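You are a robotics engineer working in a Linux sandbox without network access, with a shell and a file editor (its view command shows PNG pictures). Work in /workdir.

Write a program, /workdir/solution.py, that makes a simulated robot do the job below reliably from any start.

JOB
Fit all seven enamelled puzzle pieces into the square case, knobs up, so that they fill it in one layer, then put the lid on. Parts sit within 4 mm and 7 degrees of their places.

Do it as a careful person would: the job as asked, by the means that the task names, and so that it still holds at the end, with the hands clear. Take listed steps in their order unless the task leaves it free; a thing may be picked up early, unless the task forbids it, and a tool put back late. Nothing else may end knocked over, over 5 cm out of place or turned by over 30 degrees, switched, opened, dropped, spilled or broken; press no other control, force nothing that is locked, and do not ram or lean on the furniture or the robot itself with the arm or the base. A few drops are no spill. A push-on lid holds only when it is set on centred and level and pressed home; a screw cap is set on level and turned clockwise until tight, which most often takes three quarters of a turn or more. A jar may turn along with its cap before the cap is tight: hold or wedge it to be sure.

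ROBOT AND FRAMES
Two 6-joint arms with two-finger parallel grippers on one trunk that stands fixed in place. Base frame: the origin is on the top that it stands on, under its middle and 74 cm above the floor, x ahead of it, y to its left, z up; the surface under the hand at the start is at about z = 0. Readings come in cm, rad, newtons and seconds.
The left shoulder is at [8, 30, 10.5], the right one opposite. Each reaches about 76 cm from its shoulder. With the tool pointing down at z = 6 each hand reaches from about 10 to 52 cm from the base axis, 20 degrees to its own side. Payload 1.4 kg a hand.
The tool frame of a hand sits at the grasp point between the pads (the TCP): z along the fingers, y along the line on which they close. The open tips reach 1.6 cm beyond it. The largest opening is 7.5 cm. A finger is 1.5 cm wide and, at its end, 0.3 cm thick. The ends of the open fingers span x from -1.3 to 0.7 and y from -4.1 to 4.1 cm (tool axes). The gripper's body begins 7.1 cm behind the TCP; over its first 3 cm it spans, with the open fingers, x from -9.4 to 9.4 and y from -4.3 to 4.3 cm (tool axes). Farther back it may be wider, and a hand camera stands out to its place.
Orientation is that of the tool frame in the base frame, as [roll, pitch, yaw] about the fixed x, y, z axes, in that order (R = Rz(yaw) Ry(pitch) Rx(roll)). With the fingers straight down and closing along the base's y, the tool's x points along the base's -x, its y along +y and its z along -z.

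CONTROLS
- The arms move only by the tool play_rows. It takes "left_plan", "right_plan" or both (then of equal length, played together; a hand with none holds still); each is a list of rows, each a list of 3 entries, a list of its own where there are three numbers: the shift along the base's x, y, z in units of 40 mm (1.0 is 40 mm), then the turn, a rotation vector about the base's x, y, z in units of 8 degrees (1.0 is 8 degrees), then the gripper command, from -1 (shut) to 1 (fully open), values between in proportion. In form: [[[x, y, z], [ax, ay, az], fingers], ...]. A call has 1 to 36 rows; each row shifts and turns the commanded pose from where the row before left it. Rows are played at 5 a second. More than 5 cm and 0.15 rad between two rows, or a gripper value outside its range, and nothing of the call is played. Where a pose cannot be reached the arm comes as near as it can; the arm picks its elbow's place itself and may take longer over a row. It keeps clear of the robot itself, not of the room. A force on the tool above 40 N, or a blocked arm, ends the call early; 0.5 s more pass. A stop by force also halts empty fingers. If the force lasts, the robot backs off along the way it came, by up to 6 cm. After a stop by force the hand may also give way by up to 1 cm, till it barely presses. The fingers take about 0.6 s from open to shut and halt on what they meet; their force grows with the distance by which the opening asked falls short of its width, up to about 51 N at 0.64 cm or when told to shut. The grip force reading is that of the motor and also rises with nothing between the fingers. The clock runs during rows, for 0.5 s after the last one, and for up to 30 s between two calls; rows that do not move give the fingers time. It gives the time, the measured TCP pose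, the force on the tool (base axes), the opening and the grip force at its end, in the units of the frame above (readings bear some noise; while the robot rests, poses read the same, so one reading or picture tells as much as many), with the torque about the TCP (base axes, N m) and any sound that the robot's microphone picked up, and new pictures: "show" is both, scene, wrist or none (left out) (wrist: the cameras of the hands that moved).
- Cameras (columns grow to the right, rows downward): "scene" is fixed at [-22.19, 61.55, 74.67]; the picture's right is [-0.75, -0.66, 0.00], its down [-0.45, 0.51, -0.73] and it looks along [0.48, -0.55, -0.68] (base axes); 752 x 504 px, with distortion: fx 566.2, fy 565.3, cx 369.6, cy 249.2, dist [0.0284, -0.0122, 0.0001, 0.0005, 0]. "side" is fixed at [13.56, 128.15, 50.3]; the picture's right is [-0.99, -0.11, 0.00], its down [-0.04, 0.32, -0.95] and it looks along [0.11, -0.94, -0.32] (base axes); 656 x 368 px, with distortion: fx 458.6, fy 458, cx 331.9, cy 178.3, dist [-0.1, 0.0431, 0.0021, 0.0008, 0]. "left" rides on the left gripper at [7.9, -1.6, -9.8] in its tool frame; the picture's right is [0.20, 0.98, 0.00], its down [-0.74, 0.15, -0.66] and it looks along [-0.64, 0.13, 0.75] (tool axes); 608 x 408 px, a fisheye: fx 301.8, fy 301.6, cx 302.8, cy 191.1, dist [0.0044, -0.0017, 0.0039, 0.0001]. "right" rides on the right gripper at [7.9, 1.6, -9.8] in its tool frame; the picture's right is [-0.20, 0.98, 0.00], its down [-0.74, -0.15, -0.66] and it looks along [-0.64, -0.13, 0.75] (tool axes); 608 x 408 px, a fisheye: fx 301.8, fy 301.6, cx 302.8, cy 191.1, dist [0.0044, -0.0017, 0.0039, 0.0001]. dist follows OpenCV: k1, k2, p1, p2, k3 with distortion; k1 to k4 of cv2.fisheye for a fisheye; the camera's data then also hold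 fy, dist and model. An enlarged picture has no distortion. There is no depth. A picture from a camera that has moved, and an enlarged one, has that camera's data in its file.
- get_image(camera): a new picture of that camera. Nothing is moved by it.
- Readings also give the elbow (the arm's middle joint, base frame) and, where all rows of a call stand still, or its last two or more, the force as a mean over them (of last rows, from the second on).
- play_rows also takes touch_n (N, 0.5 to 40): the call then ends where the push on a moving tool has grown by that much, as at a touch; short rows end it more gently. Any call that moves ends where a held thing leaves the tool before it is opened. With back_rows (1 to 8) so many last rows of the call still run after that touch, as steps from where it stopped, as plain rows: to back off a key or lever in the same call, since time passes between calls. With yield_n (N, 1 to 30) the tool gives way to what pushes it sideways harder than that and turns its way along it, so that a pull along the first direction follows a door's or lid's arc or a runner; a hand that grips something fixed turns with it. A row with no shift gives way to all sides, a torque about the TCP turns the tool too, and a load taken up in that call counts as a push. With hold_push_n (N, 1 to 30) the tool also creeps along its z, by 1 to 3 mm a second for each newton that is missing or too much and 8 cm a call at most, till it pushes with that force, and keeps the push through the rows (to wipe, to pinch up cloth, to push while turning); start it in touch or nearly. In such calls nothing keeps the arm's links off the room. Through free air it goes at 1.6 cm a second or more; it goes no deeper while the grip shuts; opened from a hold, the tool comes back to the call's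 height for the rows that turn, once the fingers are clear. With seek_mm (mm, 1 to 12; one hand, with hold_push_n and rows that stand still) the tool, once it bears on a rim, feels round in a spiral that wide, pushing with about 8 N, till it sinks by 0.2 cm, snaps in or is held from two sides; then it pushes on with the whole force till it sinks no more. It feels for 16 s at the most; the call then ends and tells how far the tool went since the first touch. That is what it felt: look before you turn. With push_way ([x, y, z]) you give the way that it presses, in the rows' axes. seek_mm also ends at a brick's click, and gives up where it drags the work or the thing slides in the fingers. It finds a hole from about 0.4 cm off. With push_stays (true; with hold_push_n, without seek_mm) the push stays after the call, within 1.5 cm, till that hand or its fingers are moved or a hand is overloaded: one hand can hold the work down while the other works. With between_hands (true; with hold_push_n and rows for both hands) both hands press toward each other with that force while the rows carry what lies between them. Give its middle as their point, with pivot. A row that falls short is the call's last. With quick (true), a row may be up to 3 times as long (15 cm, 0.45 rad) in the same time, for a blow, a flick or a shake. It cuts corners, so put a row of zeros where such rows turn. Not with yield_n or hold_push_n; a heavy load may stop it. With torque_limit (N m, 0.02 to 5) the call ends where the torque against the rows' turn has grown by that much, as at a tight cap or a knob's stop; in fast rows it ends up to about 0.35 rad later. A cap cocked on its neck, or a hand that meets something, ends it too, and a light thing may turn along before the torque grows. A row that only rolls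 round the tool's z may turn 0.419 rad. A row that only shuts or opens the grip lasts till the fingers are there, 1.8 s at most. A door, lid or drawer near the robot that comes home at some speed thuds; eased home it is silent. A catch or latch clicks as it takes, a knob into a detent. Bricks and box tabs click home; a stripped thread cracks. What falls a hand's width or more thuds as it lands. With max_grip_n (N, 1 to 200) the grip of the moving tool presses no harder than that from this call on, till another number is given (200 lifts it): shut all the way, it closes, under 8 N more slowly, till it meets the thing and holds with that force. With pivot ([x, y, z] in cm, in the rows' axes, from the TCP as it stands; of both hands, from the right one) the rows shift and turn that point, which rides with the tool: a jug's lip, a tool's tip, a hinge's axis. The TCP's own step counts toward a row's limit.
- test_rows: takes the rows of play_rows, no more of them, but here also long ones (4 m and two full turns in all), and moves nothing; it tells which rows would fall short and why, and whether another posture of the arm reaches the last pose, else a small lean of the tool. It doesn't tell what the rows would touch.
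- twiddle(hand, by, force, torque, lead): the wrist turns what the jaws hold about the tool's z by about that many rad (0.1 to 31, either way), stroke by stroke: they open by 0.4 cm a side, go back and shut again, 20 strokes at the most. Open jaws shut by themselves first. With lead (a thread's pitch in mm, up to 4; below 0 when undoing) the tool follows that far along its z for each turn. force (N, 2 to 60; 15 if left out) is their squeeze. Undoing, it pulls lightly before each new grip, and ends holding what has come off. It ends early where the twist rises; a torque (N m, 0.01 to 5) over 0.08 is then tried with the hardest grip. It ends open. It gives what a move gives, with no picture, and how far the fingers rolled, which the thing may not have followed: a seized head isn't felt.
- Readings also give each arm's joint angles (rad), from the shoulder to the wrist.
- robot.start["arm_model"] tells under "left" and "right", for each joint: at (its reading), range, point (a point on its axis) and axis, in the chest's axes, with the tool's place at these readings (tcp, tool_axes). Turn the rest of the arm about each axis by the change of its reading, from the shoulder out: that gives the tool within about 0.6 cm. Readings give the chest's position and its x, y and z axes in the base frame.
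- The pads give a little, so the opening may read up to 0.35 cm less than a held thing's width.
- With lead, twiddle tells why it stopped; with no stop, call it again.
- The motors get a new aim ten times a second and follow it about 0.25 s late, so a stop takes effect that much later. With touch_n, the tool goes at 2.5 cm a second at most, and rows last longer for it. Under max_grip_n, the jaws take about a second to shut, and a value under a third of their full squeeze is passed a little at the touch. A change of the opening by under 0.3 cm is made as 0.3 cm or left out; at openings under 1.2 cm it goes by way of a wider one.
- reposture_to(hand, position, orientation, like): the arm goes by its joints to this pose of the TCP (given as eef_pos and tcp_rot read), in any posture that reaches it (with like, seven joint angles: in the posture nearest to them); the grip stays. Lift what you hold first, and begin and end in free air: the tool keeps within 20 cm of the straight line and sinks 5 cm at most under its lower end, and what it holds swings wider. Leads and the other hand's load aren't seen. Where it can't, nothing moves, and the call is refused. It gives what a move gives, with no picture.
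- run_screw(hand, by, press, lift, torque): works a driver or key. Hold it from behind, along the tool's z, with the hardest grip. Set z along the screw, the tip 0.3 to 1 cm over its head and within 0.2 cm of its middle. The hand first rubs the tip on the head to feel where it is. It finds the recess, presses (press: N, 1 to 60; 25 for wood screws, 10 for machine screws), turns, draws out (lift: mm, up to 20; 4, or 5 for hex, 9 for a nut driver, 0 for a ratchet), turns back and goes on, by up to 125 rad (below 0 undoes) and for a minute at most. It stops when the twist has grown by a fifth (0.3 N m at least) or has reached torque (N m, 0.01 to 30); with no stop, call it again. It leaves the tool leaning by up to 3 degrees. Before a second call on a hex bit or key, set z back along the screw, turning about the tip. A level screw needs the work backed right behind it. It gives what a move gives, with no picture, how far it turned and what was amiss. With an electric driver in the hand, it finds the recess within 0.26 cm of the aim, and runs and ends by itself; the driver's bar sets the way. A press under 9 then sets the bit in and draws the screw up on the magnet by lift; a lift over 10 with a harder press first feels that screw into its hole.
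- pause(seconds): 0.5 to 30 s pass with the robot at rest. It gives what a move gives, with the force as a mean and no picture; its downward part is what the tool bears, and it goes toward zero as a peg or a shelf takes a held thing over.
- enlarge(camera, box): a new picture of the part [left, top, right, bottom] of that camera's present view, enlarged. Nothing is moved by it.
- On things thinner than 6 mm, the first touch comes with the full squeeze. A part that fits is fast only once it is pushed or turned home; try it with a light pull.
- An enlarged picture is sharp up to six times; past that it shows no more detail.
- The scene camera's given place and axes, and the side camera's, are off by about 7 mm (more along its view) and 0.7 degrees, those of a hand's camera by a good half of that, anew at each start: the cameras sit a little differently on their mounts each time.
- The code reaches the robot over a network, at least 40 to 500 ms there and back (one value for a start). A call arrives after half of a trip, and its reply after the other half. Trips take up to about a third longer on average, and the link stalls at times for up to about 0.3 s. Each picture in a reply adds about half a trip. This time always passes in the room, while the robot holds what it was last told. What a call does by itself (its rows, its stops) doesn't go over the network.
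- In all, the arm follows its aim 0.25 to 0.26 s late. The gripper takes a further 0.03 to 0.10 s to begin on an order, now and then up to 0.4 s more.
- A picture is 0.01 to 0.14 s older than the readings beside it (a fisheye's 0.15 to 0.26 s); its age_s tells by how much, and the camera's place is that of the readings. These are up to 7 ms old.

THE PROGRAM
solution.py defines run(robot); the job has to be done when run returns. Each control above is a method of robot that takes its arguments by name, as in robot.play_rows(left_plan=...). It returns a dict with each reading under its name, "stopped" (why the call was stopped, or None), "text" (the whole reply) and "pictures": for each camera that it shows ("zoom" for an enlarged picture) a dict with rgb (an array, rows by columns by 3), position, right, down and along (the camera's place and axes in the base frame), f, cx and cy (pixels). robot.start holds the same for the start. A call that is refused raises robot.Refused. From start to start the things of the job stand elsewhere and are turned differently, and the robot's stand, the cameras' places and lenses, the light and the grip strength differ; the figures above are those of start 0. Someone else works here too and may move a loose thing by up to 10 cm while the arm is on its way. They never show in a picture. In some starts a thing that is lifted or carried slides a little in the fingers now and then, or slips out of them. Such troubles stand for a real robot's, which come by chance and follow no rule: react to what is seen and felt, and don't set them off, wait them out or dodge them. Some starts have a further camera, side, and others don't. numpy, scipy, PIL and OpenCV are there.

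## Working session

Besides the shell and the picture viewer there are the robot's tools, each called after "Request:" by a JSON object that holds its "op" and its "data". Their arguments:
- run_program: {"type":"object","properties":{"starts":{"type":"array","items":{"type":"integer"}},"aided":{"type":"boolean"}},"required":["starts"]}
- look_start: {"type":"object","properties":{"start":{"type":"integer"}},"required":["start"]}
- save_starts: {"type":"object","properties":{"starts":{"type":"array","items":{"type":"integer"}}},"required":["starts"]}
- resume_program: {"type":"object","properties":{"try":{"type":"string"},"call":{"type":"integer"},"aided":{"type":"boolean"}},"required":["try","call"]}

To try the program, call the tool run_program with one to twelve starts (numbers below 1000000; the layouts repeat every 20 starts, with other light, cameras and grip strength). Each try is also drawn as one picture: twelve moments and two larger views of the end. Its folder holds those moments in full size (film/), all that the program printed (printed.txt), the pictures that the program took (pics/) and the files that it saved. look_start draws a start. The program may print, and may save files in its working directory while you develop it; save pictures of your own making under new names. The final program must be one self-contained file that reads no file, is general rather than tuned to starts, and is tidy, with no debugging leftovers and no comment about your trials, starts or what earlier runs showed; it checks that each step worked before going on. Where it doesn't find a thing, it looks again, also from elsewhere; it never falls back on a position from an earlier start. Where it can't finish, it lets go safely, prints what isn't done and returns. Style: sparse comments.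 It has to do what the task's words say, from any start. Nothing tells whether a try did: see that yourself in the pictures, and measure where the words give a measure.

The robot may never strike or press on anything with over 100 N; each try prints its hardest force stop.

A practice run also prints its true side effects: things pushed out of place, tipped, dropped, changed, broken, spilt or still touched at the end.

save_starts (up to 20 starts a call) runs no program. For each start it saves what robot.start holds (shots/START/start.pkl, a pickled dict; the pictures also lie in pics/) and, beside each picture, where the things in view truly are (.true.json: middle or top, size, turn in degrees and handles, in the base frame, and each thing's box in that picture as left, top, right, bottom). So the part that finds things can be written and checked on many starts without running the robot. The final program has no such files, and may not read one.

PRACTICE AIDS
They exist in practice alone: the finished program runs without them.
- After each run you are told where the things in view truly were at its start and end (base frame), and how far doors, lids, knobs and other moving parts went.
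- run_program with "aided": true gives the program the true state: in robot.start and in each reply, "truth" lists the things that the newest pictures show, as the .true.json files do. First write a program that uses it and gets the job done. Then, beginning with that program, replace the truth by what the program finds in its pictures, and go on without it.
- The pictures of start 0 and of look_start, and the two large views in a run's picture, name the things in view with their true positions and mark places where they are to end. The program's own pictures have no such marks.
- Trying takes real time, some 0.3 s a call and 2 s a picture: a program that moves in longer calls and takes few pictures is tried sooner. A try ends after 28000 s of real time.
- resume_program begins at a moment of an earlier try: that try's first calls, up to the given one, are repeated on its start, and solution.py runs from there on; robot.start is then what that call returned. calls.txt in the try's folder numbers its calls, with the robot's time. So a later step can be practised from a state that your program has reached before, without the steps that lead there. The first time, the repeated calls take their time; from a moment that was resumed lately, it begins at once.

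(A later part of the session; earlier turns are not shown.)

```bash
cd /workdir; ls; ls runs | tail -20; cat dev/env.sh; wc -l dev/src/*; cat runs/036_start301/notes.txt | head -150
```

```text
dev
pics
runs
shots
solution.py
start0
029_start252
030_start252
031_start252
032_start252
033_start252
034_start252
035_start257
035_start258
035_start265
035_start271
035_start272
035_start275
036_start300
036_start301
036_start302
036_start303
036_start304
036_start305
036_start306
036_start307
export MALLOC_MMAP_THRESHOLD_=1000000000 MALLOC_TRIM_THRESHOLD_=2000000000 OPENBLAS_NUM_THREADS=1
cd /workdir/dev
export PYTHONPATH=/workdir/dev:$PYTHONPATH
  183 dev/src/a_geom.py
  200 dev/src/b_models.py
  231 dev/src/c_vision.py
  190 dev/src/d_arm.py
  148 dev/src/e_world.py
  150 dev/src/f_plan.py
  459 dev/src/g_task.py
 1561 total
   7.9 p1 found left case 0.79 [31.54 -0.65 -1.02] [False]
   7.9 p3 found left large triangle 1.00 [38.29 23.94 2.44] [False, False]
   7.9 p4 found left slanted piece 0.96 [31.91 13.06 2.44] [False]
   7.9 p6 found left medium triangle 0.96 [50.08 10.37 2.58] [False]
  26.2 p7 track case True 0.85 186
  26.2 p7 expects right case 0.85 [0.47 0.62 0.46 1.25 0.19 -0.27] 0.31
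  26.2 p7 track slanted piece True 0.73 77
  26.2 p7 expects right slanted piece 0.73 [0.14 0.45 0.00 -3.51 1.72 -1.53] 1.00
  26.2 p8 found right lid 1.00 [48.99 -21.96 3.58] [False]
  31.9 p11 found right small triangle 0.90 [31.25 -32.25 2.97] [False, False]
  40.8 p13 found left square 1.00 [49.92 30.69 2.23] [False]
  40.8 p14 found left large triangle 0.96 [22.00 34.89 2.69] [True, False]
  40.8 p14 expects left large triangle 0.96 [-16.52 10.76 0.15 -5.79 -8.66 53.39] 1367.32
  68.7 p18 found scene small triangle 0.75 [32.98 -20.62 2.25] [True, False]
  68.7 p23 found scene medium triangle 0.95 [50.31 12.43 2.25] [True]
  68.7 p25 found side large triangle 0.99 [21.67 33.72 2.25] [True, True]
  85.7 p26 found right small triangle 0.81 [32.84 -22.02 2.54] [True, False]
  85.7 p26 expects right small triangle 0.81 [1.60 10.22 -0.42 -2.60 -0.42 -99.06] 1306.83
  85.7 p26 plan large triangle left 0.03 0 [270.00 -7.00] [38.53 24.13 2.55]
  96.0 p27 track large triangle True 0.99 154
  96.0 p27 expects left large triangle 0.99 [0.16 0.42 0.32 0.45 1.01 -0.91] 0.96
  96.0 p27 steer [0.43 0.30 -3.38 0.72 1.21 -1.38]
  98.2 p27 steer [0.05 0.14 0.06 0.15 -0.08 0.31]
  98.2 p28 track large triangle True 0.97 143
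  98.2 p28 expects left large triangle 0.97 [0.02 0.10 -0.02 0.10 0.12 0.12] 0.57
  98.2 p28 steer [0.05 0.24 -0.15 0.27 -0.00 0.42]
  99.9 p28 steer [0.04 0.01 0.00 -0.04 -0.11 0.15]
  99.9 p28 steer [0.02 0.01 -0.70 -0.04 -0.11 0.15]
 101.2 p28 steer [-0.01 0.02 -0.74 -0.02 0.01 0.15]
 102.5 p28 steer [0.00 -0.04 -0.53 0.02 0.16 -0.14]
 103.7 p28 steer [-0.02 -0.05 0.08 -0.07 -0.22 -0.03]
 105.4 p28 gripped 1.17 [-0.00 -0.02 0.13 0.00 -0.00 -0.00]
 107.0 p29 hold True 0.98 137 [0.00 0.18 -0.16 -0.14 0.02 0.13] [-0.20 0.18 0.77]
 110.7 p30 track case True 0.96 107
 110.7 p30 expects left case 0.96 [-0.04 -0.08 0.12 0.19 -0.24 -0.65] 0.20
 110.7 p30 insert large triangle [-0.00 -0.06] [-0.00 0.10] 0.19
 113.1 p30 steer [-0.19 -0.14 -0.25 -0.45 0.43 -0.40]
 114.4 p30 steer [0.21 -0.05 0.53 -0.42 -0.45 0.23]
 115.6 p30 steer [-0.14 -0.01 -0.01 0.14 0.11 -0.00]
 116.9 p31 hold True 0.99 139 [-0.01 0.01 0.01 -0.17 -0.01 -0.13] [-0.24 0.19 0.83]
 116.9 p32 track case False 0.67 56
 116.9 p32 expects left case 0.67 [0.02 0.11 0.01 -0.07 0.08 -0.04] 0.15
 116.9 p32 expects left case 0.67 [0.02 0.11 0.01 -0.07 0.08 -0.04] 0.15
 116.9 p32 align [-0.06 -0.13 0.01] 0.16
 118.8 p32 lower [0.03 -0.00 -0.41 -0.11 -0.01 -0.07] 0 [2.40 -2.10 0.00]
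 119.8 p32 lower [0.00 0.02 -0.15 -0.07 0.03 -0.07] 0 [1.50 -2.10 -1.20]
 121.0 p32 lower [0.07 -0.02 0.15 0.01 -0.21 -0.11] 0 [-5.30 4.40 -2.30]
 121.0 p32 steer [0.07 -0.02 0.11 0.01 -0.21 -0.11]
 122.0 p32 lower [0.01 0.09 -1.19 0.29 -0.09 -0.09] -0.15 [1.80 -1.00 -0.60]
 123.1 p32 lower [0.05 -0.00 -0.80 0.08 -0.13 -0.11] 0 [1.70 -1.00 -1.00]
 124.2 p32 lower [0.06 0.04 -0.57 0.20 -0.18 -0.10] 0 [1.90 -1.90 -1.40]
 125.3 p32 lower [0.03 -0.02 -0.04 0.08 -0.09 0.23] 0 [1.90 -1.20 -1.20]
 125.3 p32 steer [0.19 -0.04 -0.14 0.08 -0.09 0.23]
 127.8 p32 lower [0.07 -0.04 -1.62 -0.05 0.19 0.20] -0.28 [0.70 -1.10 -1.30]
 128.9 p32 lower [0.02 -0.06 -1.32 0.03 0.14 -0.25] 0 [0.30 -1.10 0.60]
 130.0 p32 lower [-0.00 -0.08 -0.90 -0.18 -0.38 -0.23] 0 [-3.50 3.00 -1.30]
 131.1 p32 lower [0.05 -0.08 -0.59 -0.21 -0.21 0.10] 0 [2.00 -1.30 1.20]
 132.2 p32 lower [0.06 -0.09 -0.63 -0.17 -0.17 0.10] 0.33 [2.50 -3.70 2.60]
 133.3 p32 lower [0.03 -0.06 -0.62 -0.09 -0.09 0.10] 0.63 [3.90 -3.60 4.40]
 133.3 p33 hold True 0.99 139 [-0.01 -0.00 0.02 0.29 -0.25 -0.21] [-0.24 0.18 0.83]
 133.3 p33 down True [0.04 0.00 0.01] [0.05 0.03 0.02]
 138.2 p34 track case True 0.86 214
 138.2 p34 expects left case 0.86 [-0.04 -0.03 0.03 0.19 0.16 -0.05] 0.14
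 138.2 p34 seated large triangle True 0.99 [0.07 0.00] 0.18 rise 0.06
 138.2 p34 plan large triangle left 0.04 0 [250.00 0.00] [22.99 34.54 2.72]
 143.1 p35 track large triangle True 0.99 154
 143.1 p35 expects left large triangle 0.99 [-0.26 0.05 -0.23 0.82 1.73 -0.14] 0.75
 143.1 p35 steer [0.43 -0.04 -3.77 0.75 1.82 -0.27]
 145.4 p35 steer [0.18 0.10 -0.01 0.47 -0.21 0.13]
 146.7 p36 track large triangle True 0.99 132
 146.7 p36 expects left large triangle 0.99 [0.04 0.05 -0.01 0.31 0.28 0.12] 0.48
 146.7 p36 steer [0.02 0.05 -0.09 0.54 0.11 0.24]
 146.7 p36 steer [0.13 0.04 -0.78 0.54 0.11 0.24]
 148.4 p36 steer [0.08 -0.03 -0.76 -0.32 0.15 -0.18]
 149.7 p36 steer [0.09 -0.09 -0.47 -0.28 -0.19 -0.12]
 151.0 p36 steer [0.13 0.00 -0.10 0.03 -0.31 -0.14]
 152.2 p36 steer [-0.06 -0.01 -0.09 -0.06 0.08 0.14]
 153.9 p36 gripped 1.17 [0.03 -0.03 -0.07 -0.00 -0.00 0.00]
 155.4 p37 hold True 0.99 129 [0.00 0.22 0.06 -0.08 0.05 -0.03] [-0.20 0.22 0.96]
 160.1 p38 track case True 0.94 164
 160.1 p38 expects left case 0.94 [-0.33 0.00 0.02 -0.08 0.32 0.17] 1.17
 160.1 p38 insert large triangle [0.06 -0.00] [0.00 0.08] 0.11
 162.1 p38 steer [0.17 0.05 0.47 -0.93 -0.56 -0.20]
 163.4 p38 steer [0.02 -0.05 0.01 -0.06 0.03 0.08]
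 163.4 p39 hold True 0.92 122 [-0.06 0.02 0.10 0.03 -0.33 0.07] [-0.19 0.16 1.01]
 163.4 p40 track case True 0.92 175
 163.4 p40 expects left case 0.92 [-0.00 -0.00 0.10 -0.69 0.84 -0.09] 2.38
 163.4 p40 align [0.05 0.07 -0.12] 0.11
 165.3 p40 lower [-0.01 -0.14 -0.39 0.11 0.25 -0.12] -0.28 [4.00 -3.20 -0.90]
 166.3 p40 lower [-0.05 -0.05 -0.31 0.16 0.49 -0.13] -0.06 [0.00 -0.20 -0.20]
 167.4 p40 lower [0.03 -0.02 -0.13 -0.01 0.27 0.27] 0.06 [-0.90 -0.40 -1.70]
 168.5 p40 lower [-0.04 -0.01 0.03 0.27 -0.03 0.15] 0.20 [-0.40 -0.50 -0.80]
 168.5 p40 steer [-0.04 -0.01 -0.02 0.27 -0.04 0.14]
 169.5 p40 lower [0.02 0.04 -1.08 0.34 0.05 0.26] 0 [-0.80 0.20 -0.60]
 170.6 p40 lower [0.00 0.08 -0.71 -0.08 -0.20 -0.14] 0 [0.10 0.60 -1.50]
 171.7 p40 lower [-0.05 0.02 -0.41 -0.00 -0.12 -0.26] 0 [0.30 -0.30 -0.60]
 172.8 p40 lower [0.01 -0.02 -0.07 -0.04 -0.17 0.14] 0 [-0.20 -1.00 0.10]
 172.8 p40 steer [0.10 0.03 -0.17 -0.04 -0.17 0.14]
 173.8 p40 lower [0.09 0.04 -1.40 0.04 -0.08 0.14] -0.27 [0.60 -0.40 -1.00]
 174.9 p40 lower [-0.01 -0.07 -1.04 0.00 -0.13 0.02] 0 [-6.00 3.60 -1.50]
 175.9 p40 lower [0.05 -0.02 -0.76 0.04 -0.09 0.02] 0 [-0.40 -0.50 0.40]
 177.0 p40 lower [0.05 -0.02 -0.57 -0.03 -0.18 0.14] 0.11 [0.60 -0.70 -0.30]
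 178.1 p40 lower [0.09 0.04 -0.53 0.18 0.08 0.14] 0.37 [1.50 -0.40 1.80]
 179.1 p40 lower [0.12 0.02 -0.50 0.15 0.04 0.14] 0.64 [0.60 -0.40 3.50]
 179.1 p41 hold True 0.93 123 [-0.01 -0.00 0.02 0.17 -0.38 -0.06] [-0.18 0.20 1.03]
 179.1 p41 down True [-0.08 -0.14 -0.11] [-0.04 0.11 -0.11]
 184.1 p42 track case True 0.87 299
 184.1 p42 expects left case 0.87 [-0.09 0.00 -0.07 -0.18 0.51 0.04] 0.87
 184.1 p42 seated large triangle True 1.00 [0.09 0.01] 0.05 rise 0.23
 184.1 p42 seated large triangle True 0.78 [0.01 -0.03] 0.63 rise 0.22
 184.1 p42 plan medium triangle left 0.47 1 [280.00 14.00] [50.97 10.77 2.63]
 188.2 p43 track medium triangle False 0.01 1
 188.2 p43 SETBACK the medium triangle is not seen where it lay
 193.4 p45 track square True 0.92 108
 193.4 p45 expects left square 0.92 [0.27 -0.26 0.01 0.04 -0.71 -0.32] 0.65
 193.4 p46 found left medium triangle 0.68 [53.37 2.78 1.78] [False]
 193.4 p46 plan medium triangle left 1.71 1 [290.00 21.00] [53.37 2.78 1.78]
 200.9 p47 track medium triangle True 0.94 94
 200.9 p47 expects left medium triangle 0.94 [-0.30 -0.14 -0.19 -0.45 -1.10 0.33] 1.88
 200.9 p47 steer [-0.22 0.06 -3.70 0.18 1.66 1.00]
 203.2 p47 steer [0.07 -0.03 0.45 0.10 -0.53 0.00]
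 203.2 p48 track medium triangle True 0.85 74
 203.2 p48 expects left medium triangle 0.85 [-0.11 -0.08 0.06 -0.29 -0.97 0.03] 1.18
 203.2 p48 steer [-0.03 -0.11 0.29 0.14 -0.51 0.03]
 203.2 p48 steer [-0.03 -0.11 -0.41 0.14 -0.51 0.03]
 204.9 p48 steer [0.01 -0.00 -0.87 0.19 -0.51 -0.22]
 206.2 p48 steer [-0.01 0.03 -0.65 0.00 0.08 -0.14]
 207.4 p48 steer [-0.01 -0.06 -0.15 0.02 0.27 0.13]
 209.1 p48 gripped 1.14 [-0.02 -0.06 -0.00 0.00 0.01 0.00]
 210.8 p49 hold True 0.81 68 [0.16 0.11 -0.00 0.05 -0.07 0.06] [-0.08 0.11 1.00]
 213.4 p49 TEXT stopped in row 6 (left hand): the held thing left the tool; the commanded pose is now the measured one []
 213.4 p49 SETBACK the medium triangle is not in the fingers
 218.2 p51 track small triangle False 0.04 4
 218.2 p51 track small triangle False 0.00 0
 218.2 p52 found left medium triangle 0.92 [51.05 -0.98 1.90] [False]
 218.2 p52 plan medium triangle right 1.35 0 [340.00 21.00] [51.05 -0.98 1.90]
 231.8 p53 track medium triangle True 0.98 121
 231.8 p53 expects right medium triangle 0.98 [-0.32 0.95 0.11 -0.02 -0.54 0.26] 1.18
 231.8 p53 steer [-0.41 0.68 -3.88 -1.83 1.82 0.82]
 234.5 p53 steer [-0.01 0.08 0.21 0.21 -0.00 0.02]
 234.5 p54 track medium triangle True 0.92 108
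 234.5 p54 expects right medium triangle 0.92 [-0.04 0.04 0.05 -0.24 0.16 -0.00] 0.18
 234.5 p54 steer [-0.04 0.12 0.04 0.17 0.00 0.02]
 234.5 p54 steer [-0.04 0.12 -0.66 0.17 0.00 0.02]
 236.2 p54 steer [0.04 -0.12 -0.83 0.13 0.04 -0.22]
 237.5 p54 steer [0.09 -0.08 -0.26 0.33 -0.16 -0.22]
 238.7 p54 steer [-0.04 -0.09 -0.26 -0.15 0.11 0.25]
 240.0 p54 steer [-0.00 -0.02 0.09 -0.00 0.15 0.05]
 241.7 p54 gripped 1.14 [0.05 -0.05 0.11 -0.00 -0.00 0.00]
 243.1 p55 hold True 0.83 69 [0.15 -0.06 -0.07 0.03 0.43 -0.01] [-0.10 -0.06 0.93]
```

```bash
cd /workdir; cat dev/lib.py; cat dev/debug.py; ls runs/036_start301 runs/036_start301/film
```

```text
import glob,pickle,time,sys
_src=''.join(open(f).read() for f in sorted(glob.glob('/workdir/dev/src/*.py')))
_src+=open('/workdir/dev/debug.py').read()
open('/tmp/all.py','w').write(_src)
exec(compile(_src,'/tmp/all.py','exec'))
np.set_printoptions(precision=2,suppress=True,linewidth=170)
NAME={'large triangle':LARGE,'medium triangle':MEDIUM,'small triangle':SMALL,'square block':SQUARE,'slanted block':SLANTED,'enamelled lid':LID,'square case':CASE}
def campose(p):
    T=np.eye(4); T[:3,:3]=Rotation.from_matrix(np.array([p['right'],p['down'],p['along']]).T).as_matrix(); T[:3,3]=p['position']; return T
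def tcp(r,side): return pose(r[side+'_eef_pos'],Rotation.from_euler('xyz',r[side+'_tcp_rot']).as_rotvec())
def truth_pose(t):
    m=NAME[t['name']]; T=flat(*t['centre'],np.radians(t['yaw']))
    if m is CASE: return T@pose([0,0,-1.4])
    if m is LID: return T@pose([0,0,.35])
    c=(m.outline.min(0)+m.outline.max(0))/2
    return T@pose([-c[0],-c[1],-.1])
def draw(pic,items,scale=1):
    im=cv2.resize(pic.data['rgb'],None,fx=scale,fy=scale,interpolation=cv2.INTER_CUBIC).copy()
    for m,T,col in items:
        O=at_height(m.outline,LEDGE if m is CASE else 0); O=np.concatenate([np.linspace(a,b,8) for a,b in zip(O,np.roll(O,-1,0))])
        cv2.polylines(im,[np.round(((pic.project(apply(T,O))+.5)*scale-.5)*16).astype(np.int32)],True,col,1,cv2.LINE_AA,4)
    return im
def montage(ims,cols,f='/tmp/m.png',size=None):
    size=size or ims[0].shape[1::-1]; ims=[cv2.resize(i,size,interpolation=cv2.INTER_AREA) for i in ims]
    while len(ims)%cols: ims.append(ims[0]*0)
    cv2.imwrite(f,np.vstack([np.hstack(ims[i:i+cols]) for i in range(0,len(ims),cols)])[...,::-1])
class FakeEye:
    def __init__(s,camera,solids=(),name='left'): s.camera,s.solids,s.name=camera,list(solids),name
MODEL={m.name:m for m in NAME.values()}
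def loadlog(run): return pickle.load(open(glob.glob(f'/workdir/runs/{run}*/log.pkl')[0],'rb'))
def logpic(l):
    d=dict(l['data']); d['rgb']=cv2.imdecode(d['rgb'],1); return Picture(d,FakeEye(l['camera'],l['solids'],l['eye']))
def show(run,idx,cols=3,size=(500,336)):
    L=loadlog(run); ims=[]
    for i in idx:
        l=L[i]; p=logpic(l); im=draw(p,[(MODEL[n],T,(0,255,0) if sure else (255,0,255)) for n,T,sure,pl in l['things'] if T is not None])
        if l['hand'] is not None:
            for c in finger_corners(l['width']):
                for uv in p.project(apply(l['hand'],c[:8])): cv2.circle(im,tuple(uv.round().astype(int).clip(-999,2000)),2,(0,255,255),-1)
        k=min(size[0]/im.shape[1],size[1]/im.shape[0]); im=cv2.resize(im,None,fx=k,fy=k,interpolation=cv2.INTER_AREA)
        o=np.zeros((size[1],size[0],3),np.uint8); o[:im.shape[0],:im.shape[1]]=im[:size[1],:size[0]]; cv2.putText(o,str(i),(4,16),0,.6,(255,255,0),2); ims.append(o)
    montage(ims,cols)

import pickle, time
class _Debug:
    job=None; log=[]; lines=[]; t=0; calls=0; setbacks=0; on=False
    def begin(s,robot): s.robot=robot; s.on=True; s.log=[]; s.lines=[]; s.t0=time.time(); s.setbacks=0
    def fmt(s,a):
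        if isinstance(a,(float,np.floating)): return '%.2f'%a
        if isinstance(a,np.ndarray): return '['+' '.join('%.2f'%v for v in a.ravel())+']'
        return str(a)
    def note(s,*a): s.lines.append('%6.1f p%d '%(s.t,len(s.log)-1)+' '.join(s.fmt(v) for v in a))
    def reply(s,arm,r):
        s.t=r['time']; arm.force=np.array(r[arm.name+'_force'])
        if r['stopped'] or 'reach' in r['text']: s.note('TEXT',r['stopped'],[l for l in r['text'].split('\n') if 'reach' in l])
    def picture(s,eye,data):
        if data is None: return
        d=dict(data); d['rgb']=cv2.imencode('.png',data['rgb'])[1]
        s.log.append(dict(eye=eye.name,data=d,camera=eye.camera.copy(),solids=list(eye.solids),q=getattr(eye,'q',None),width=getattr(eye,'width',None),hand=getattr(eye,'hand',None),t=s.t,
            things=[(t.model.name,t.pose,t.sure,t.place) for t in s.job.world.things] if s.job else None,errors=s.job.world.errors.copy() if s.job else None))
    def truth(s,arm,goal):
        tr=s.robot.get_image(camera='scene').get('truth') if 'truth' in s.robot.start else None
        if not tr: return
        c=[t for t in tr if 'case' in t['name']]; l=[t for t in tr if 'enamelled lid' in t['name']]
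        if c and l: s.note('TRUTH lid-case',np.array(l[0]['centre'])-c[0]['centre']-[0,0,3.25],(l[0]['yaw']-c[0]['yaw']+45)%90-45,l[0]['tilt'],'believed',step(s.job.case.pose@goal,s.job.lid.pose)*[1,1,1,57,57,57])
    def setback(s,e):
        s.note('SETBACK',e); s.setbacks+=1
        if s.setbacks>MAXSET: raise RuntimeError('too many setbacks')
    def end(s):
        s.note('END real %.0f s'%(time.time()-s.t0),'errors',(s.job.world.errors.reshape(6,6)*np.array([[57.3]*6,[57.3]*6,[1,1,1,57.3,57.3,57.3]]*2)))
        open('notes.txt','w').write('\n'.join(s.lines)+'\n'); pickle.dump(s.log,open('log.pkl','wb'))
        print('real %.0f s, %d pictures, %d setbacks'%(time.time()-s.t0,len(s.log),s.setbacks))
DEBUG=_Debug(); MAXSET=30
runs/036_start301:
calls.txt
film
film.png
log.pkl
notes.txt
pics
printed.txt
solution.py

runs/036_start301/film:
00_0s.png
01_51s.png
02_86s.png
03_138s.png
04_193s.png
05_310s.png
06_413s.png
07_589s.png
08_672s.png
09_833s.png
10_959s.png
11_1076s.png
```

```bash
cd /workdir/dev/src; cat a_geom.py b_models.py
```

```text
"""Fits the seven enamelled tangram pieces into their case and puts the lid on.

Lengths are in cm, angles in rad, poses are 4x4 matrices. The frame of a piece
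or of the lid lies in its top face under the knob, that of the case under its middle.
"""
import itertools
from collections import namedtuple

import cv2
import numpy as np
from numpy.linalg import inv, norm
from scipy.optimize import linear_sum_assignment
from scipy.spatial import ConvexHull
from scipy.spatial.transform import Rotation

# ---------------------------------------------------------------- geometry

UP = np.array([0.0, 0.0, 1.0])


def pose(shift=(0, 0, 0), turn=(0, 0, 0)):
    """Pose(s) from a shift and a rotation vector."""
    shift, turn = np.broadcast_arrays(np.asarray(shift, float), np.asarray(turn, float))
    T = np.zeros(shift.shape[:-1] + (4, 4))
    T[..., :3, :3] = Rotation.from_rotvec(turn.reshape(-1, 3).copy()).as_matrix().reshape(shift.shape + (3,))
    T[..., :3, 3] = shift
    T[..., 3, 3] = 1
    return T


def spin(angle, axis=2):
    return pose(turn=np.multiply.outer(angle, np.eye(3)[axis]))


def flat(x, y, z, yaw):
    return pose([x, y, z], [0, 0, yaw])


def lifted(T, height):
    return pose([0, 0, height]) @ T


def unpose(T):
    return np.r_[T[:3, 3], Rotation.from_matrix(T[:3, :3]).as_rotvec()]


def step(A, B):
    """Shift and rotation vector, in base axes, that take pose A to pose B."""
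    return np.r_[B[:3, 3] - A[:3, 3], unpose(B @ inv(A))[3:]]


def stepped(T, d):
    return pose(T[:3, 3] + d[..., :3], d[..., 3:]) @ pose(-T[:3, 3]) @ T


def apply(T, points):
    return points @ np.swapaxes(T[..., :3, :3], -1, -2) + T[..., None, :3, 3]


def yaw_of(T):
    return np.arctan2(T[1, 0] - T[0, 1], T[0, 0] + T[1, 1])


def tilt_of(T):
    return np.arccos(np.clip(T[2, 2], -1, 1))


def unit(v):
    return v / norm(v, axis=-1, keepdims=True)


def at_height(outline, z):
    return np.c_[outline, np.full(len(outline), float(z))]


def prism(outline, low, high):
    return np.r_[at_height(outline, low), at_height(outline, high)]


def circle(radius, n=10):
    a = np.arange(n) * 2 * np.pi / n
    return radius * np.c_[np.cos(a), np.sin(a)]


def square(half):
    return half * np.array([(-1.0, -1), (1, -1), (1, 1), (-1, 1)])


def inset(outline, d):
    e = unit(np.roll(outline, -1, 0) - outline)
    n = np.c_[-e[:, 1], e[:, 0]]
    m = np.roll(n, 1, 0)
    return outline + d * (n + m) / (1 + (n * m).sum(1, keepdims=True))


def solid(points):
    """The convex hull as rows (normal, offset), negative inside."""
    return np.unique(ConvexHull(points).equations.round(6), axis=0)


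def column(outline):
    """The sides of an outline, without top or bottom."""
    planes = solid(prism(outline, 0, 1))
    return planes[np.abs(planes[:, 2]) < 0.5]


def outside(planes, points):
    return (points @ planes[:, :3].T + planes[:, 3]).max(-1)


def hidden(points, eye, solids, margin):
    out = np.zeros(len(points), bool)
    for planes in solids:
        start = points @ planes[:, :3].T + planes[:, 3] - margin
        rate = (eye - points) @ planes[:, :3].T + 1e-9
        t = -start / rate
        out |= np.where(rate < 0, t, 0).max(1).clip(0) < np.where(rate > 0, t, 1).min(1).clip(max=1)
    return out


# -------------------------------------------------------------- kinematics

SHOULDER = {"left": np.array([6.0, 30, 10.5]), "right": np.array([6.0, -30, 10.5])}
LINKS = np.array([(0, 0, 0), (2, 0, 0), (0, 0, 26.4), (-6, 0, 24.5), (0, 0, 7.4), (0, 0, 0), (4.4, 0, 16.63)])
AXES = np.array([(0, 0, 1), (0, 1, 0), (0, 1, 0), (0, 1, 0), (-1, 0, 0), (0, 0, 1), (0, 0, 0)], float)
# The elbow, the third joint, is kept well short of straight.
LOWEST = np.array([-2.58, -1.53, 0.55, -1.536, -1.53, -2.059])
HIGHEST = np.array([2.58, 2.05, 3.05, 1.536, 1.53, 2.059])
MIRROR = {"left": np.ones(6), "right": np.array([-1, 1, 1, 1, -1, -1])}
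DOWN = spin(np.pi, 1)


def joint_angles(reply, side):
    j = reply[side + "_joint angles"]
    return np.array([-j[0], j[1], j[3], j[4], j[5] - np.pi / 2, -j[6]]) * MIRROR[side]


def chain(side, q):
    """The frames of the six joints and of the tool."""
    joints = pose(LINKS, AXES * np.r_[q, 0][:, None])
    return np.array(list(itertools.accumulate(joints, np.matmul, initial=pose(SHOULDER[side])))[1:])


def forward(side, q):
    return chain(side, q)[-1]


def inverse(side, T):
    """Joint angles for tool pose(s); nan beyond the arm's length."""
    X, Y, Z, p = np.moveaxis(T[..., :3, :], -1, 0)
    w = p - LINKS[6, 0] * X - LINKS[6, 2] * Z - SHOULDER[side]
    q1 = np.arctan2(w[..., 1], w[..., 0])

    def across(v):
        return v[..., 1] * np.cos(q1) - v[..., 0] * np.sin(q1)

    pitch = np.arctan2(Z[..., 0] * np.cos(q1) + Z[..., 1] * np.sin(q1), Z[..., 2]) % (2 * np.pi)
    r = np.hypot(w[..., 0], w[..., 1]) - LINKS[1, 0] - LINKS[4, 2] * np.sin(pitch)
    h = w[..., 2] - LINKS[4, 2] * np.cos(pitch)
    upper, fore = norm(LINKS[2]), norm(LINKS[3])
    with np.errstate(invalid="ignore"):
        elbow = np.arccos((r * r + h * h - upper ** 2 - fore ** 2) / (2 * upper * fore))
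    q2 = np.arctan2(r, h) - np.arctan2(fore * np.sin(elbow), upper + fore * np.cos(elbow))
    q3 = elbow - np.arctan2(LINKS[3, 0], LINKS[3, 2])
    q5 = np.arcsin(across(Z).clip(-1, 1))
    return np.stack([q1, q2, q3, pitch - q2 - q3, q5, np.arctan2(across(X), across(Y))], -1)


def joint_room(q):
    return np.nan_to_num(np.minimum(q - LOWEST, HIGHEST - q), nan=-1).min(-1)


def finger_corners(width):
    sections = (1.6, (-0.9, 0.4), 0.3), (0, (-2.3, 0.3), 0.7), (-5, (-7, -0.9), 3.1)
    one = np.array([(x, y, z) for z, xs, thick in sections for x in xs for y in (width / 2, width / 2 + thick)])
    return one, one * [1, -1, 1]


def hand_solids(T, width):
    body = prism(square(1) * [6.2, 4.3] - [3.2, 0], -18, -5.5)
    return [solid(corners) @ inv(T) for corners in (*finger_corners(width), body)]


# ------------------------------------------------------------------ models

GOLD, BRASS, WOOD = (205, 175, 80), (165, 130, 48), (110, 45, 30)
BLUE, GREEN, TEAL, PINK = (16, 20, 120), (14, 100, 55), (20, 135, 150), (215, 128, 158)
RED, YELLOW, WHITE = (165, 24, 12), (205, 170, 9), (220, 217, 208)
GRID = 3.6
FLOOR, LEDGE, RIM = 0.9, 2.1, 2.8
CASE_OUTER, CASE_INNER = 8.35, 7.25
QUARTERS = spin(np.arange(4) * np.pi / 2)
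SEARCH = 4


def blade(centre, angle, length, width, skew=1.93, n=14):
    t = np.linspace(0, 1, n + 1)
    x, y = length * t, width * np.abs(np.sin(np.pi * t ** skew)) ** 0.795
    return np.r_[np.c_[x, -y], np.c_[x, y][-2:0:-1]] @ spin(angle)[:2, :2].T + centre


def flower(centre, first, length, width, colour):
    return [(blade(centre, first + i * np.pi / 4, length, width), colour, True) for i in range(8)]


def sample(image, uv):
    rows = uv.reshape(len(uv), -1, 2).astype(np.float32)
    found = cv2.remap(image, rows, None, cv2.INTER_LINEAR, borderMode=cv2.BORDER_REPLICATE)
    return found.reshape(uv.shape[:-1] + image.shape[2:])


def tones(rgb, dull):
    """Log colours less a share of their brightness, so that shade matters little."""
    log = np.log(rgb + 35)
    return log - dull * log.mean(-1, keepdims=True)


def peak(score, value):
    """For each row, the best place by score and its offset in steps, refined on value."""
    i, j = np.arange(len(score)), score[:, 1:-1].argmax(1) + 1
    a, b, c = value[i, j - 1], value[i, j], value[i, j + 1]
    offset = j - SEARCH + np.clip(0.5 * (a - c) / np.minimum(a - 2 * b + c, -1e-6), -1, 1)
    return (i, j), offset, b >= np.maximum(a, c)


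def strips(points, normals, tangents, h, half, width):
    across = np.arange(-half, half + 1)[:, None, None] * h
    along = np.array([-1, 0, 1])[:, None] * width
    return points[:, None, None] + normals[:, None, None] * across + tangents[:, None, None] * along


class Enamel:
    """A piece or the lid: its shape, its painted top and the contours on it."""

    RES, HALF = 48, 5

    def __init__(self, name, outline, thickness, knob, symmetry, rim_colour, shapes):
        self.name, self.outline, self.thickness, self.symmetry = name, outline, thickness, symmetry
        self.knob_radius, self.top = knob
        self.radius = norm(outline, axis=1).max()
        self.corners, self.footprint = prism(outline, -thickness, 0), column(outline)
        self.solids = [solid(self.corners), solid(prism(circle(self.knob_radius * 1.05), 0, self.top))]
        self.origin = np.abs(outline).max() + 1
        size = int(2 * self.origin * self.RES)
        image = np.full((3 * size, 3 * size, 3), rim_colour, np.uint8)
        layer = np.zeros(image.shape[:2], np.uint8)
        for j, (shape, colour, gilded) in enumerate(shapes):
            pixels = [np.round((3 * self.pixels(shape) + 1) * 16).astype(np.int32)]
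            cv2.fillPoly(image, pixels, colour, shift=4)
            cv2.fillPoly(layer, pixels, j, shift=4)
            if gilded:
                cv2.polylines(image, pixels, True, GOLD, 6, shift=4)
        self.image = cv2.resize(image, (size, size), interpolation=cv2.INTER_AREA)
        layer = cv2.dilate(layer[1::3, 1::3], np.ones((5, 5), np.uint8))
        found = []
        for j, (shape, _, _) in enumerate(shapes):
            ring = np.r_[shape, shape[:1]]
            run = np.r_[0, norm(np.diff(ring, axis=0), axis=1).cumsum()]
            for s in np.arange(0.05, run[-1], 0.12 + 0.025 * self.radius):
                k = np.searchsorted(run, s) - 1
                tangent = unit(ring[k + 1] - ring[k])
                point = ring[k] + tangent * (s - run[k])
                u, v = self.pixels(point).round().astype(int)
                if layer[v, u] <= j and norm(point) > self.knob_radius + 0.15:
                    found.append(np.r_[point, 0, tangent, 0, j])
        found = np.array(found)
        self.points, self.tangents = found[:, :3], found[:, 3:6]
        self.normals = np.cross(self.tangents, UP)
        self.telling = found[:, 6] < len(shapes) - 8
        # Brass mirrors its surroundings, so only the tint tells it from the enamel.
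        self.dull = np.where((found[:, 6] == 0) & (rim_colour == BRASS), 0.9, 0.2)[:, None, None]
        self.cache = {}

    def pixels(self, points):
        return (points[..., :2] + self.origin) * self.RES

    def colours(self, points, blur):
        if blur not in self.cache:
            self.cache[blur] = cv2.GaussianBlur(self.image, (0, 0), blur * self.RES)
        return np.float32(sample(self.cache[blur], self.pixels(points)))

    def contours(self, picture, T, h, solids):
        """Matches colour profiles across the contours: points, tangents, shifts, weights, visibility."""
        lines = self.points, self.normals, self.tangents
        own = strips(*lines, h, self.HALF, h)
        mask = (outside(self.footprint, own[:, :, 1]) < h) & (norm(own[:, :, 1], axis=-1) > self.knob_radius)

        def varying(profiles):
            m = mask[:, None, None]
            return (profiles - (profiles * m).sum(-1, keepdims=True) / m.sum(-1, keepdims=True)) * m

        expected = varying(tones(self.colours(own, 0.9 * h).mean(2), self.dull).swapaxes(1, 2)[:, None])
        seen = picture.colours(apply(T, strips(*lines, h, self.HALF + SEARCH, h)), 0.9 * h).mean(2)
        windows = varying(np.lib.stride_tricks.sliding_window_view(tones(seen, self.dull), 2 * self.HALF + 1, axis=1))
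        strength = (norm(windows, axis=(2, 3)) + 0.04) * (norm(expected, axis=(2, 3)) + 0.01)
        match = (windows * expected).sum((2, 3)) / strength
        best, offset, sharp = peak(match, match)
        visible = picture.shows(apply(T, self.points), solids + [self.solids[1] @ inv(T)], 0.03 + h)
        weight = np.clip((match[best] - 0.55) / 0.3, 0, 1) * sharp * visible
        middle = seen[:, self.HALF + SEARCH - 1:][:, :3]
        blind = ((middle.min((1, 2)) > 200) | (middle.max((1, 2)) < 45)) & (weight < 0.3)
        return self.points, self.tangents, self.normals * offset[:, None] * h, weight, visible & self.telling & ~blind


def redness(rgb, blue):
    """About 1 on the red wood of case and lid, in shade and sheen alike; the weight of blue sets it apart from tans."""
    return (np.log(rgb + 8) @ np.float32([1, -1 - blue, blue])).clip(0, 0.35) / 0.35


class Case:
    """The case, known by the outer and inner edges of its red wood."""

    name, symmetry, thickness, top = "case", 4, 0.0, RIM
    outline = square(CASE_OUTER)
    radius = CASE_OUTER * 2 ** 0.5
    corners, footprint = prism(outline, 0, RIM), column(outline)
    wall = prism(square(1) * [0.25, CASE_INNER + 0.5] + [CASE_INNER + 0.25, 0], 0, RIM - 0.1)
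    solids = [solid(corners) for corners in apply(QUARTERS, wall)]
    SECTION = np.array([(CASE_OUTER, 0.93), (CASE_OUTER, LEDGE), (7.75, 2.66), (7.61, RIM),
                        (7.39, RIM), (CASE_INNER, 2.66), (CASE_INNER, 0.92)])

    def contours(self, picture, T, h, solids):
        eye = (inv(T) @ picture.pose)[:3, 3]
        edges = []
        for out, tangent in QUARTERS[:, :3, :2].swapaxes(1, 2):
            bearing = np.arctan2(self.SECTION[:, 0] - eye @ out, eye[2] - self.SECTION[:, 1])
            for j, sign in ((bearing[:4].argmax(), 1), (4 + bearing[4:].argmin(), -1)):
                r, z = self.SECTION[j]
                points = out * r + z * UP + np.linspace(0.5 - r, r - 0.5, 28)[:, None] * tangent
                at_rim = points + (eye - points) * (RIM - z) / (eye[2] - z)
                clear = (np.abs(at_rim @ tangent) < CASE_INNER - 0.3) | (sign > 0)
                edges.append(np.c_[points, sign * unit(np.cross(tangent, eye - points)), 0 * points + tangent][clear])
        points, normals, tangents = np.hsplit(np.concatenate(edges), 3)
        seen = picture.colours(apply(T, strips(points, normals, tangents, h, 3 + SEARCH, 0.15)), 0.7 * h).mean(2)
        windows = np.lib.stride_tricks.sliding_window_view(seen, 7, axis=1)
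        wood, beyond = windows[..., :2].mean(-1), windows[..., 5:].mean(-1)
        drop = redness(wood, 0.4) - redness(beyond, 0.4)
        slope = ((windows[..., 4] - windows[..., 2]) * unit(beyond - wood + 1e-3)).sum(-1)
        if h > 0.1:
            slope = drop = redness(windows[..., 2], 0.4) - redness(windows[..., 4], 0.4)
        gate = np.clip((drop - 0.12) / 0.3, 0, 1)
        best, offset, sharp = peak(gate * slope, slope)
        visible = picture.shows(apply(T, points), solids, 0.1 + 2 * h)
        return points, tangents, normals * offset[:, None] * h, gate[best] * sharp * visible, visible


def piece(name, corners, symmetry, ground, leaf, petal, petal_size, leaf_sizes):
    nominal = np.array(corners, float) * GRID
    if len(nominal) == 3:
        nominal[:, 1] -= nominal[2, 1] * (2 ** 0.5 - 1)
    reach = norm(nominal, axis=1)
    shapes = [(inset(nominal, 0.2 if ground == YELLOW else 0.228), ground, False)]
    for corner, far in zip(nominal, reach > reach.mean()):
        size = leaf_sizes[0 if far else -1]
        shapes.append((blade((0, 0), np.arctan2(corner[1], corner[0]), *size, skew=1.59), leaf, True))
    shapes += flower((0, 0), 0, *petal_size, petal)
    return Enamel(name, inset(nominal, 0.06), 1.8, (0.6, 1.6), symmetry, BRASS, shapes)


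def lid():
    shapes = [(square(6.98), GOLD, False), (square(6.83), TEAL, False)]
    for centre in square(4.695):
        shapes += flower(centre, 0, 1.608, 0.341, PINK) + [(circle(0.37, 16) + centre, YELLOW, False)]
    shapes += flower((0, 0), np.pi / 8, 4.954, 1.048, BLUE) + flower((0, 0), 0, 3.978, 0.852, WHITE)
    shapes += flower((0, 0), np.pi / 8, 2.577, 0.544, RED)
    return Enamel("lid", square(CASE_OUTER), 2.9, (0.95, 2.2), 4, WOOD, shapes)


HALF_SQUARE = np.array([(-1, 0), (1, 0), (0, 1)])
LARGE = piece("large triangle", 2 * HALF_SQUARE, 1, BLUE, GREEN, PINK,
              (2.645, 0.58), [(5.625, 0.553), (3.005, 0.614)])
MEDIUM = piece("medium triangle", 2 ** 0.5 * HALF_SQUARE, 1, RED, GREEN, WHITE,
               (1.78, 0.375), [(3.98, 0.404), (2.153, 0.404)])
SMALL = piece("small triangle", HALF_SQUARE, 1, YELLOW, GREEN, RED,
              (1.135, 0.24), [(2.805, 0.286), (1.513, 0.29)])
SQUARE = piece("square", [(-1, 0), (0, -1), (1, 0), (0, 1)], 4, WHITE, GREEN, BLUE,
               (2.175, 0.448), [(2.578, 0.469)])
SLANTED = piece("slanted piece", [(-0.5, -0.5), (1.5, -0.5), (0.5, 0.5), (-1.5, 0.5)], 2, GREEN, TEAL, YELLOW,
                (1.462, 0.304), [(4.105, 0.355), (1.84, 0.359)])
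LID, CASE = lid(), Case()
PIECE_TOP, LID_TOP = FLOOR + LARGE.thickness, LEDGE + LID.thickness
```

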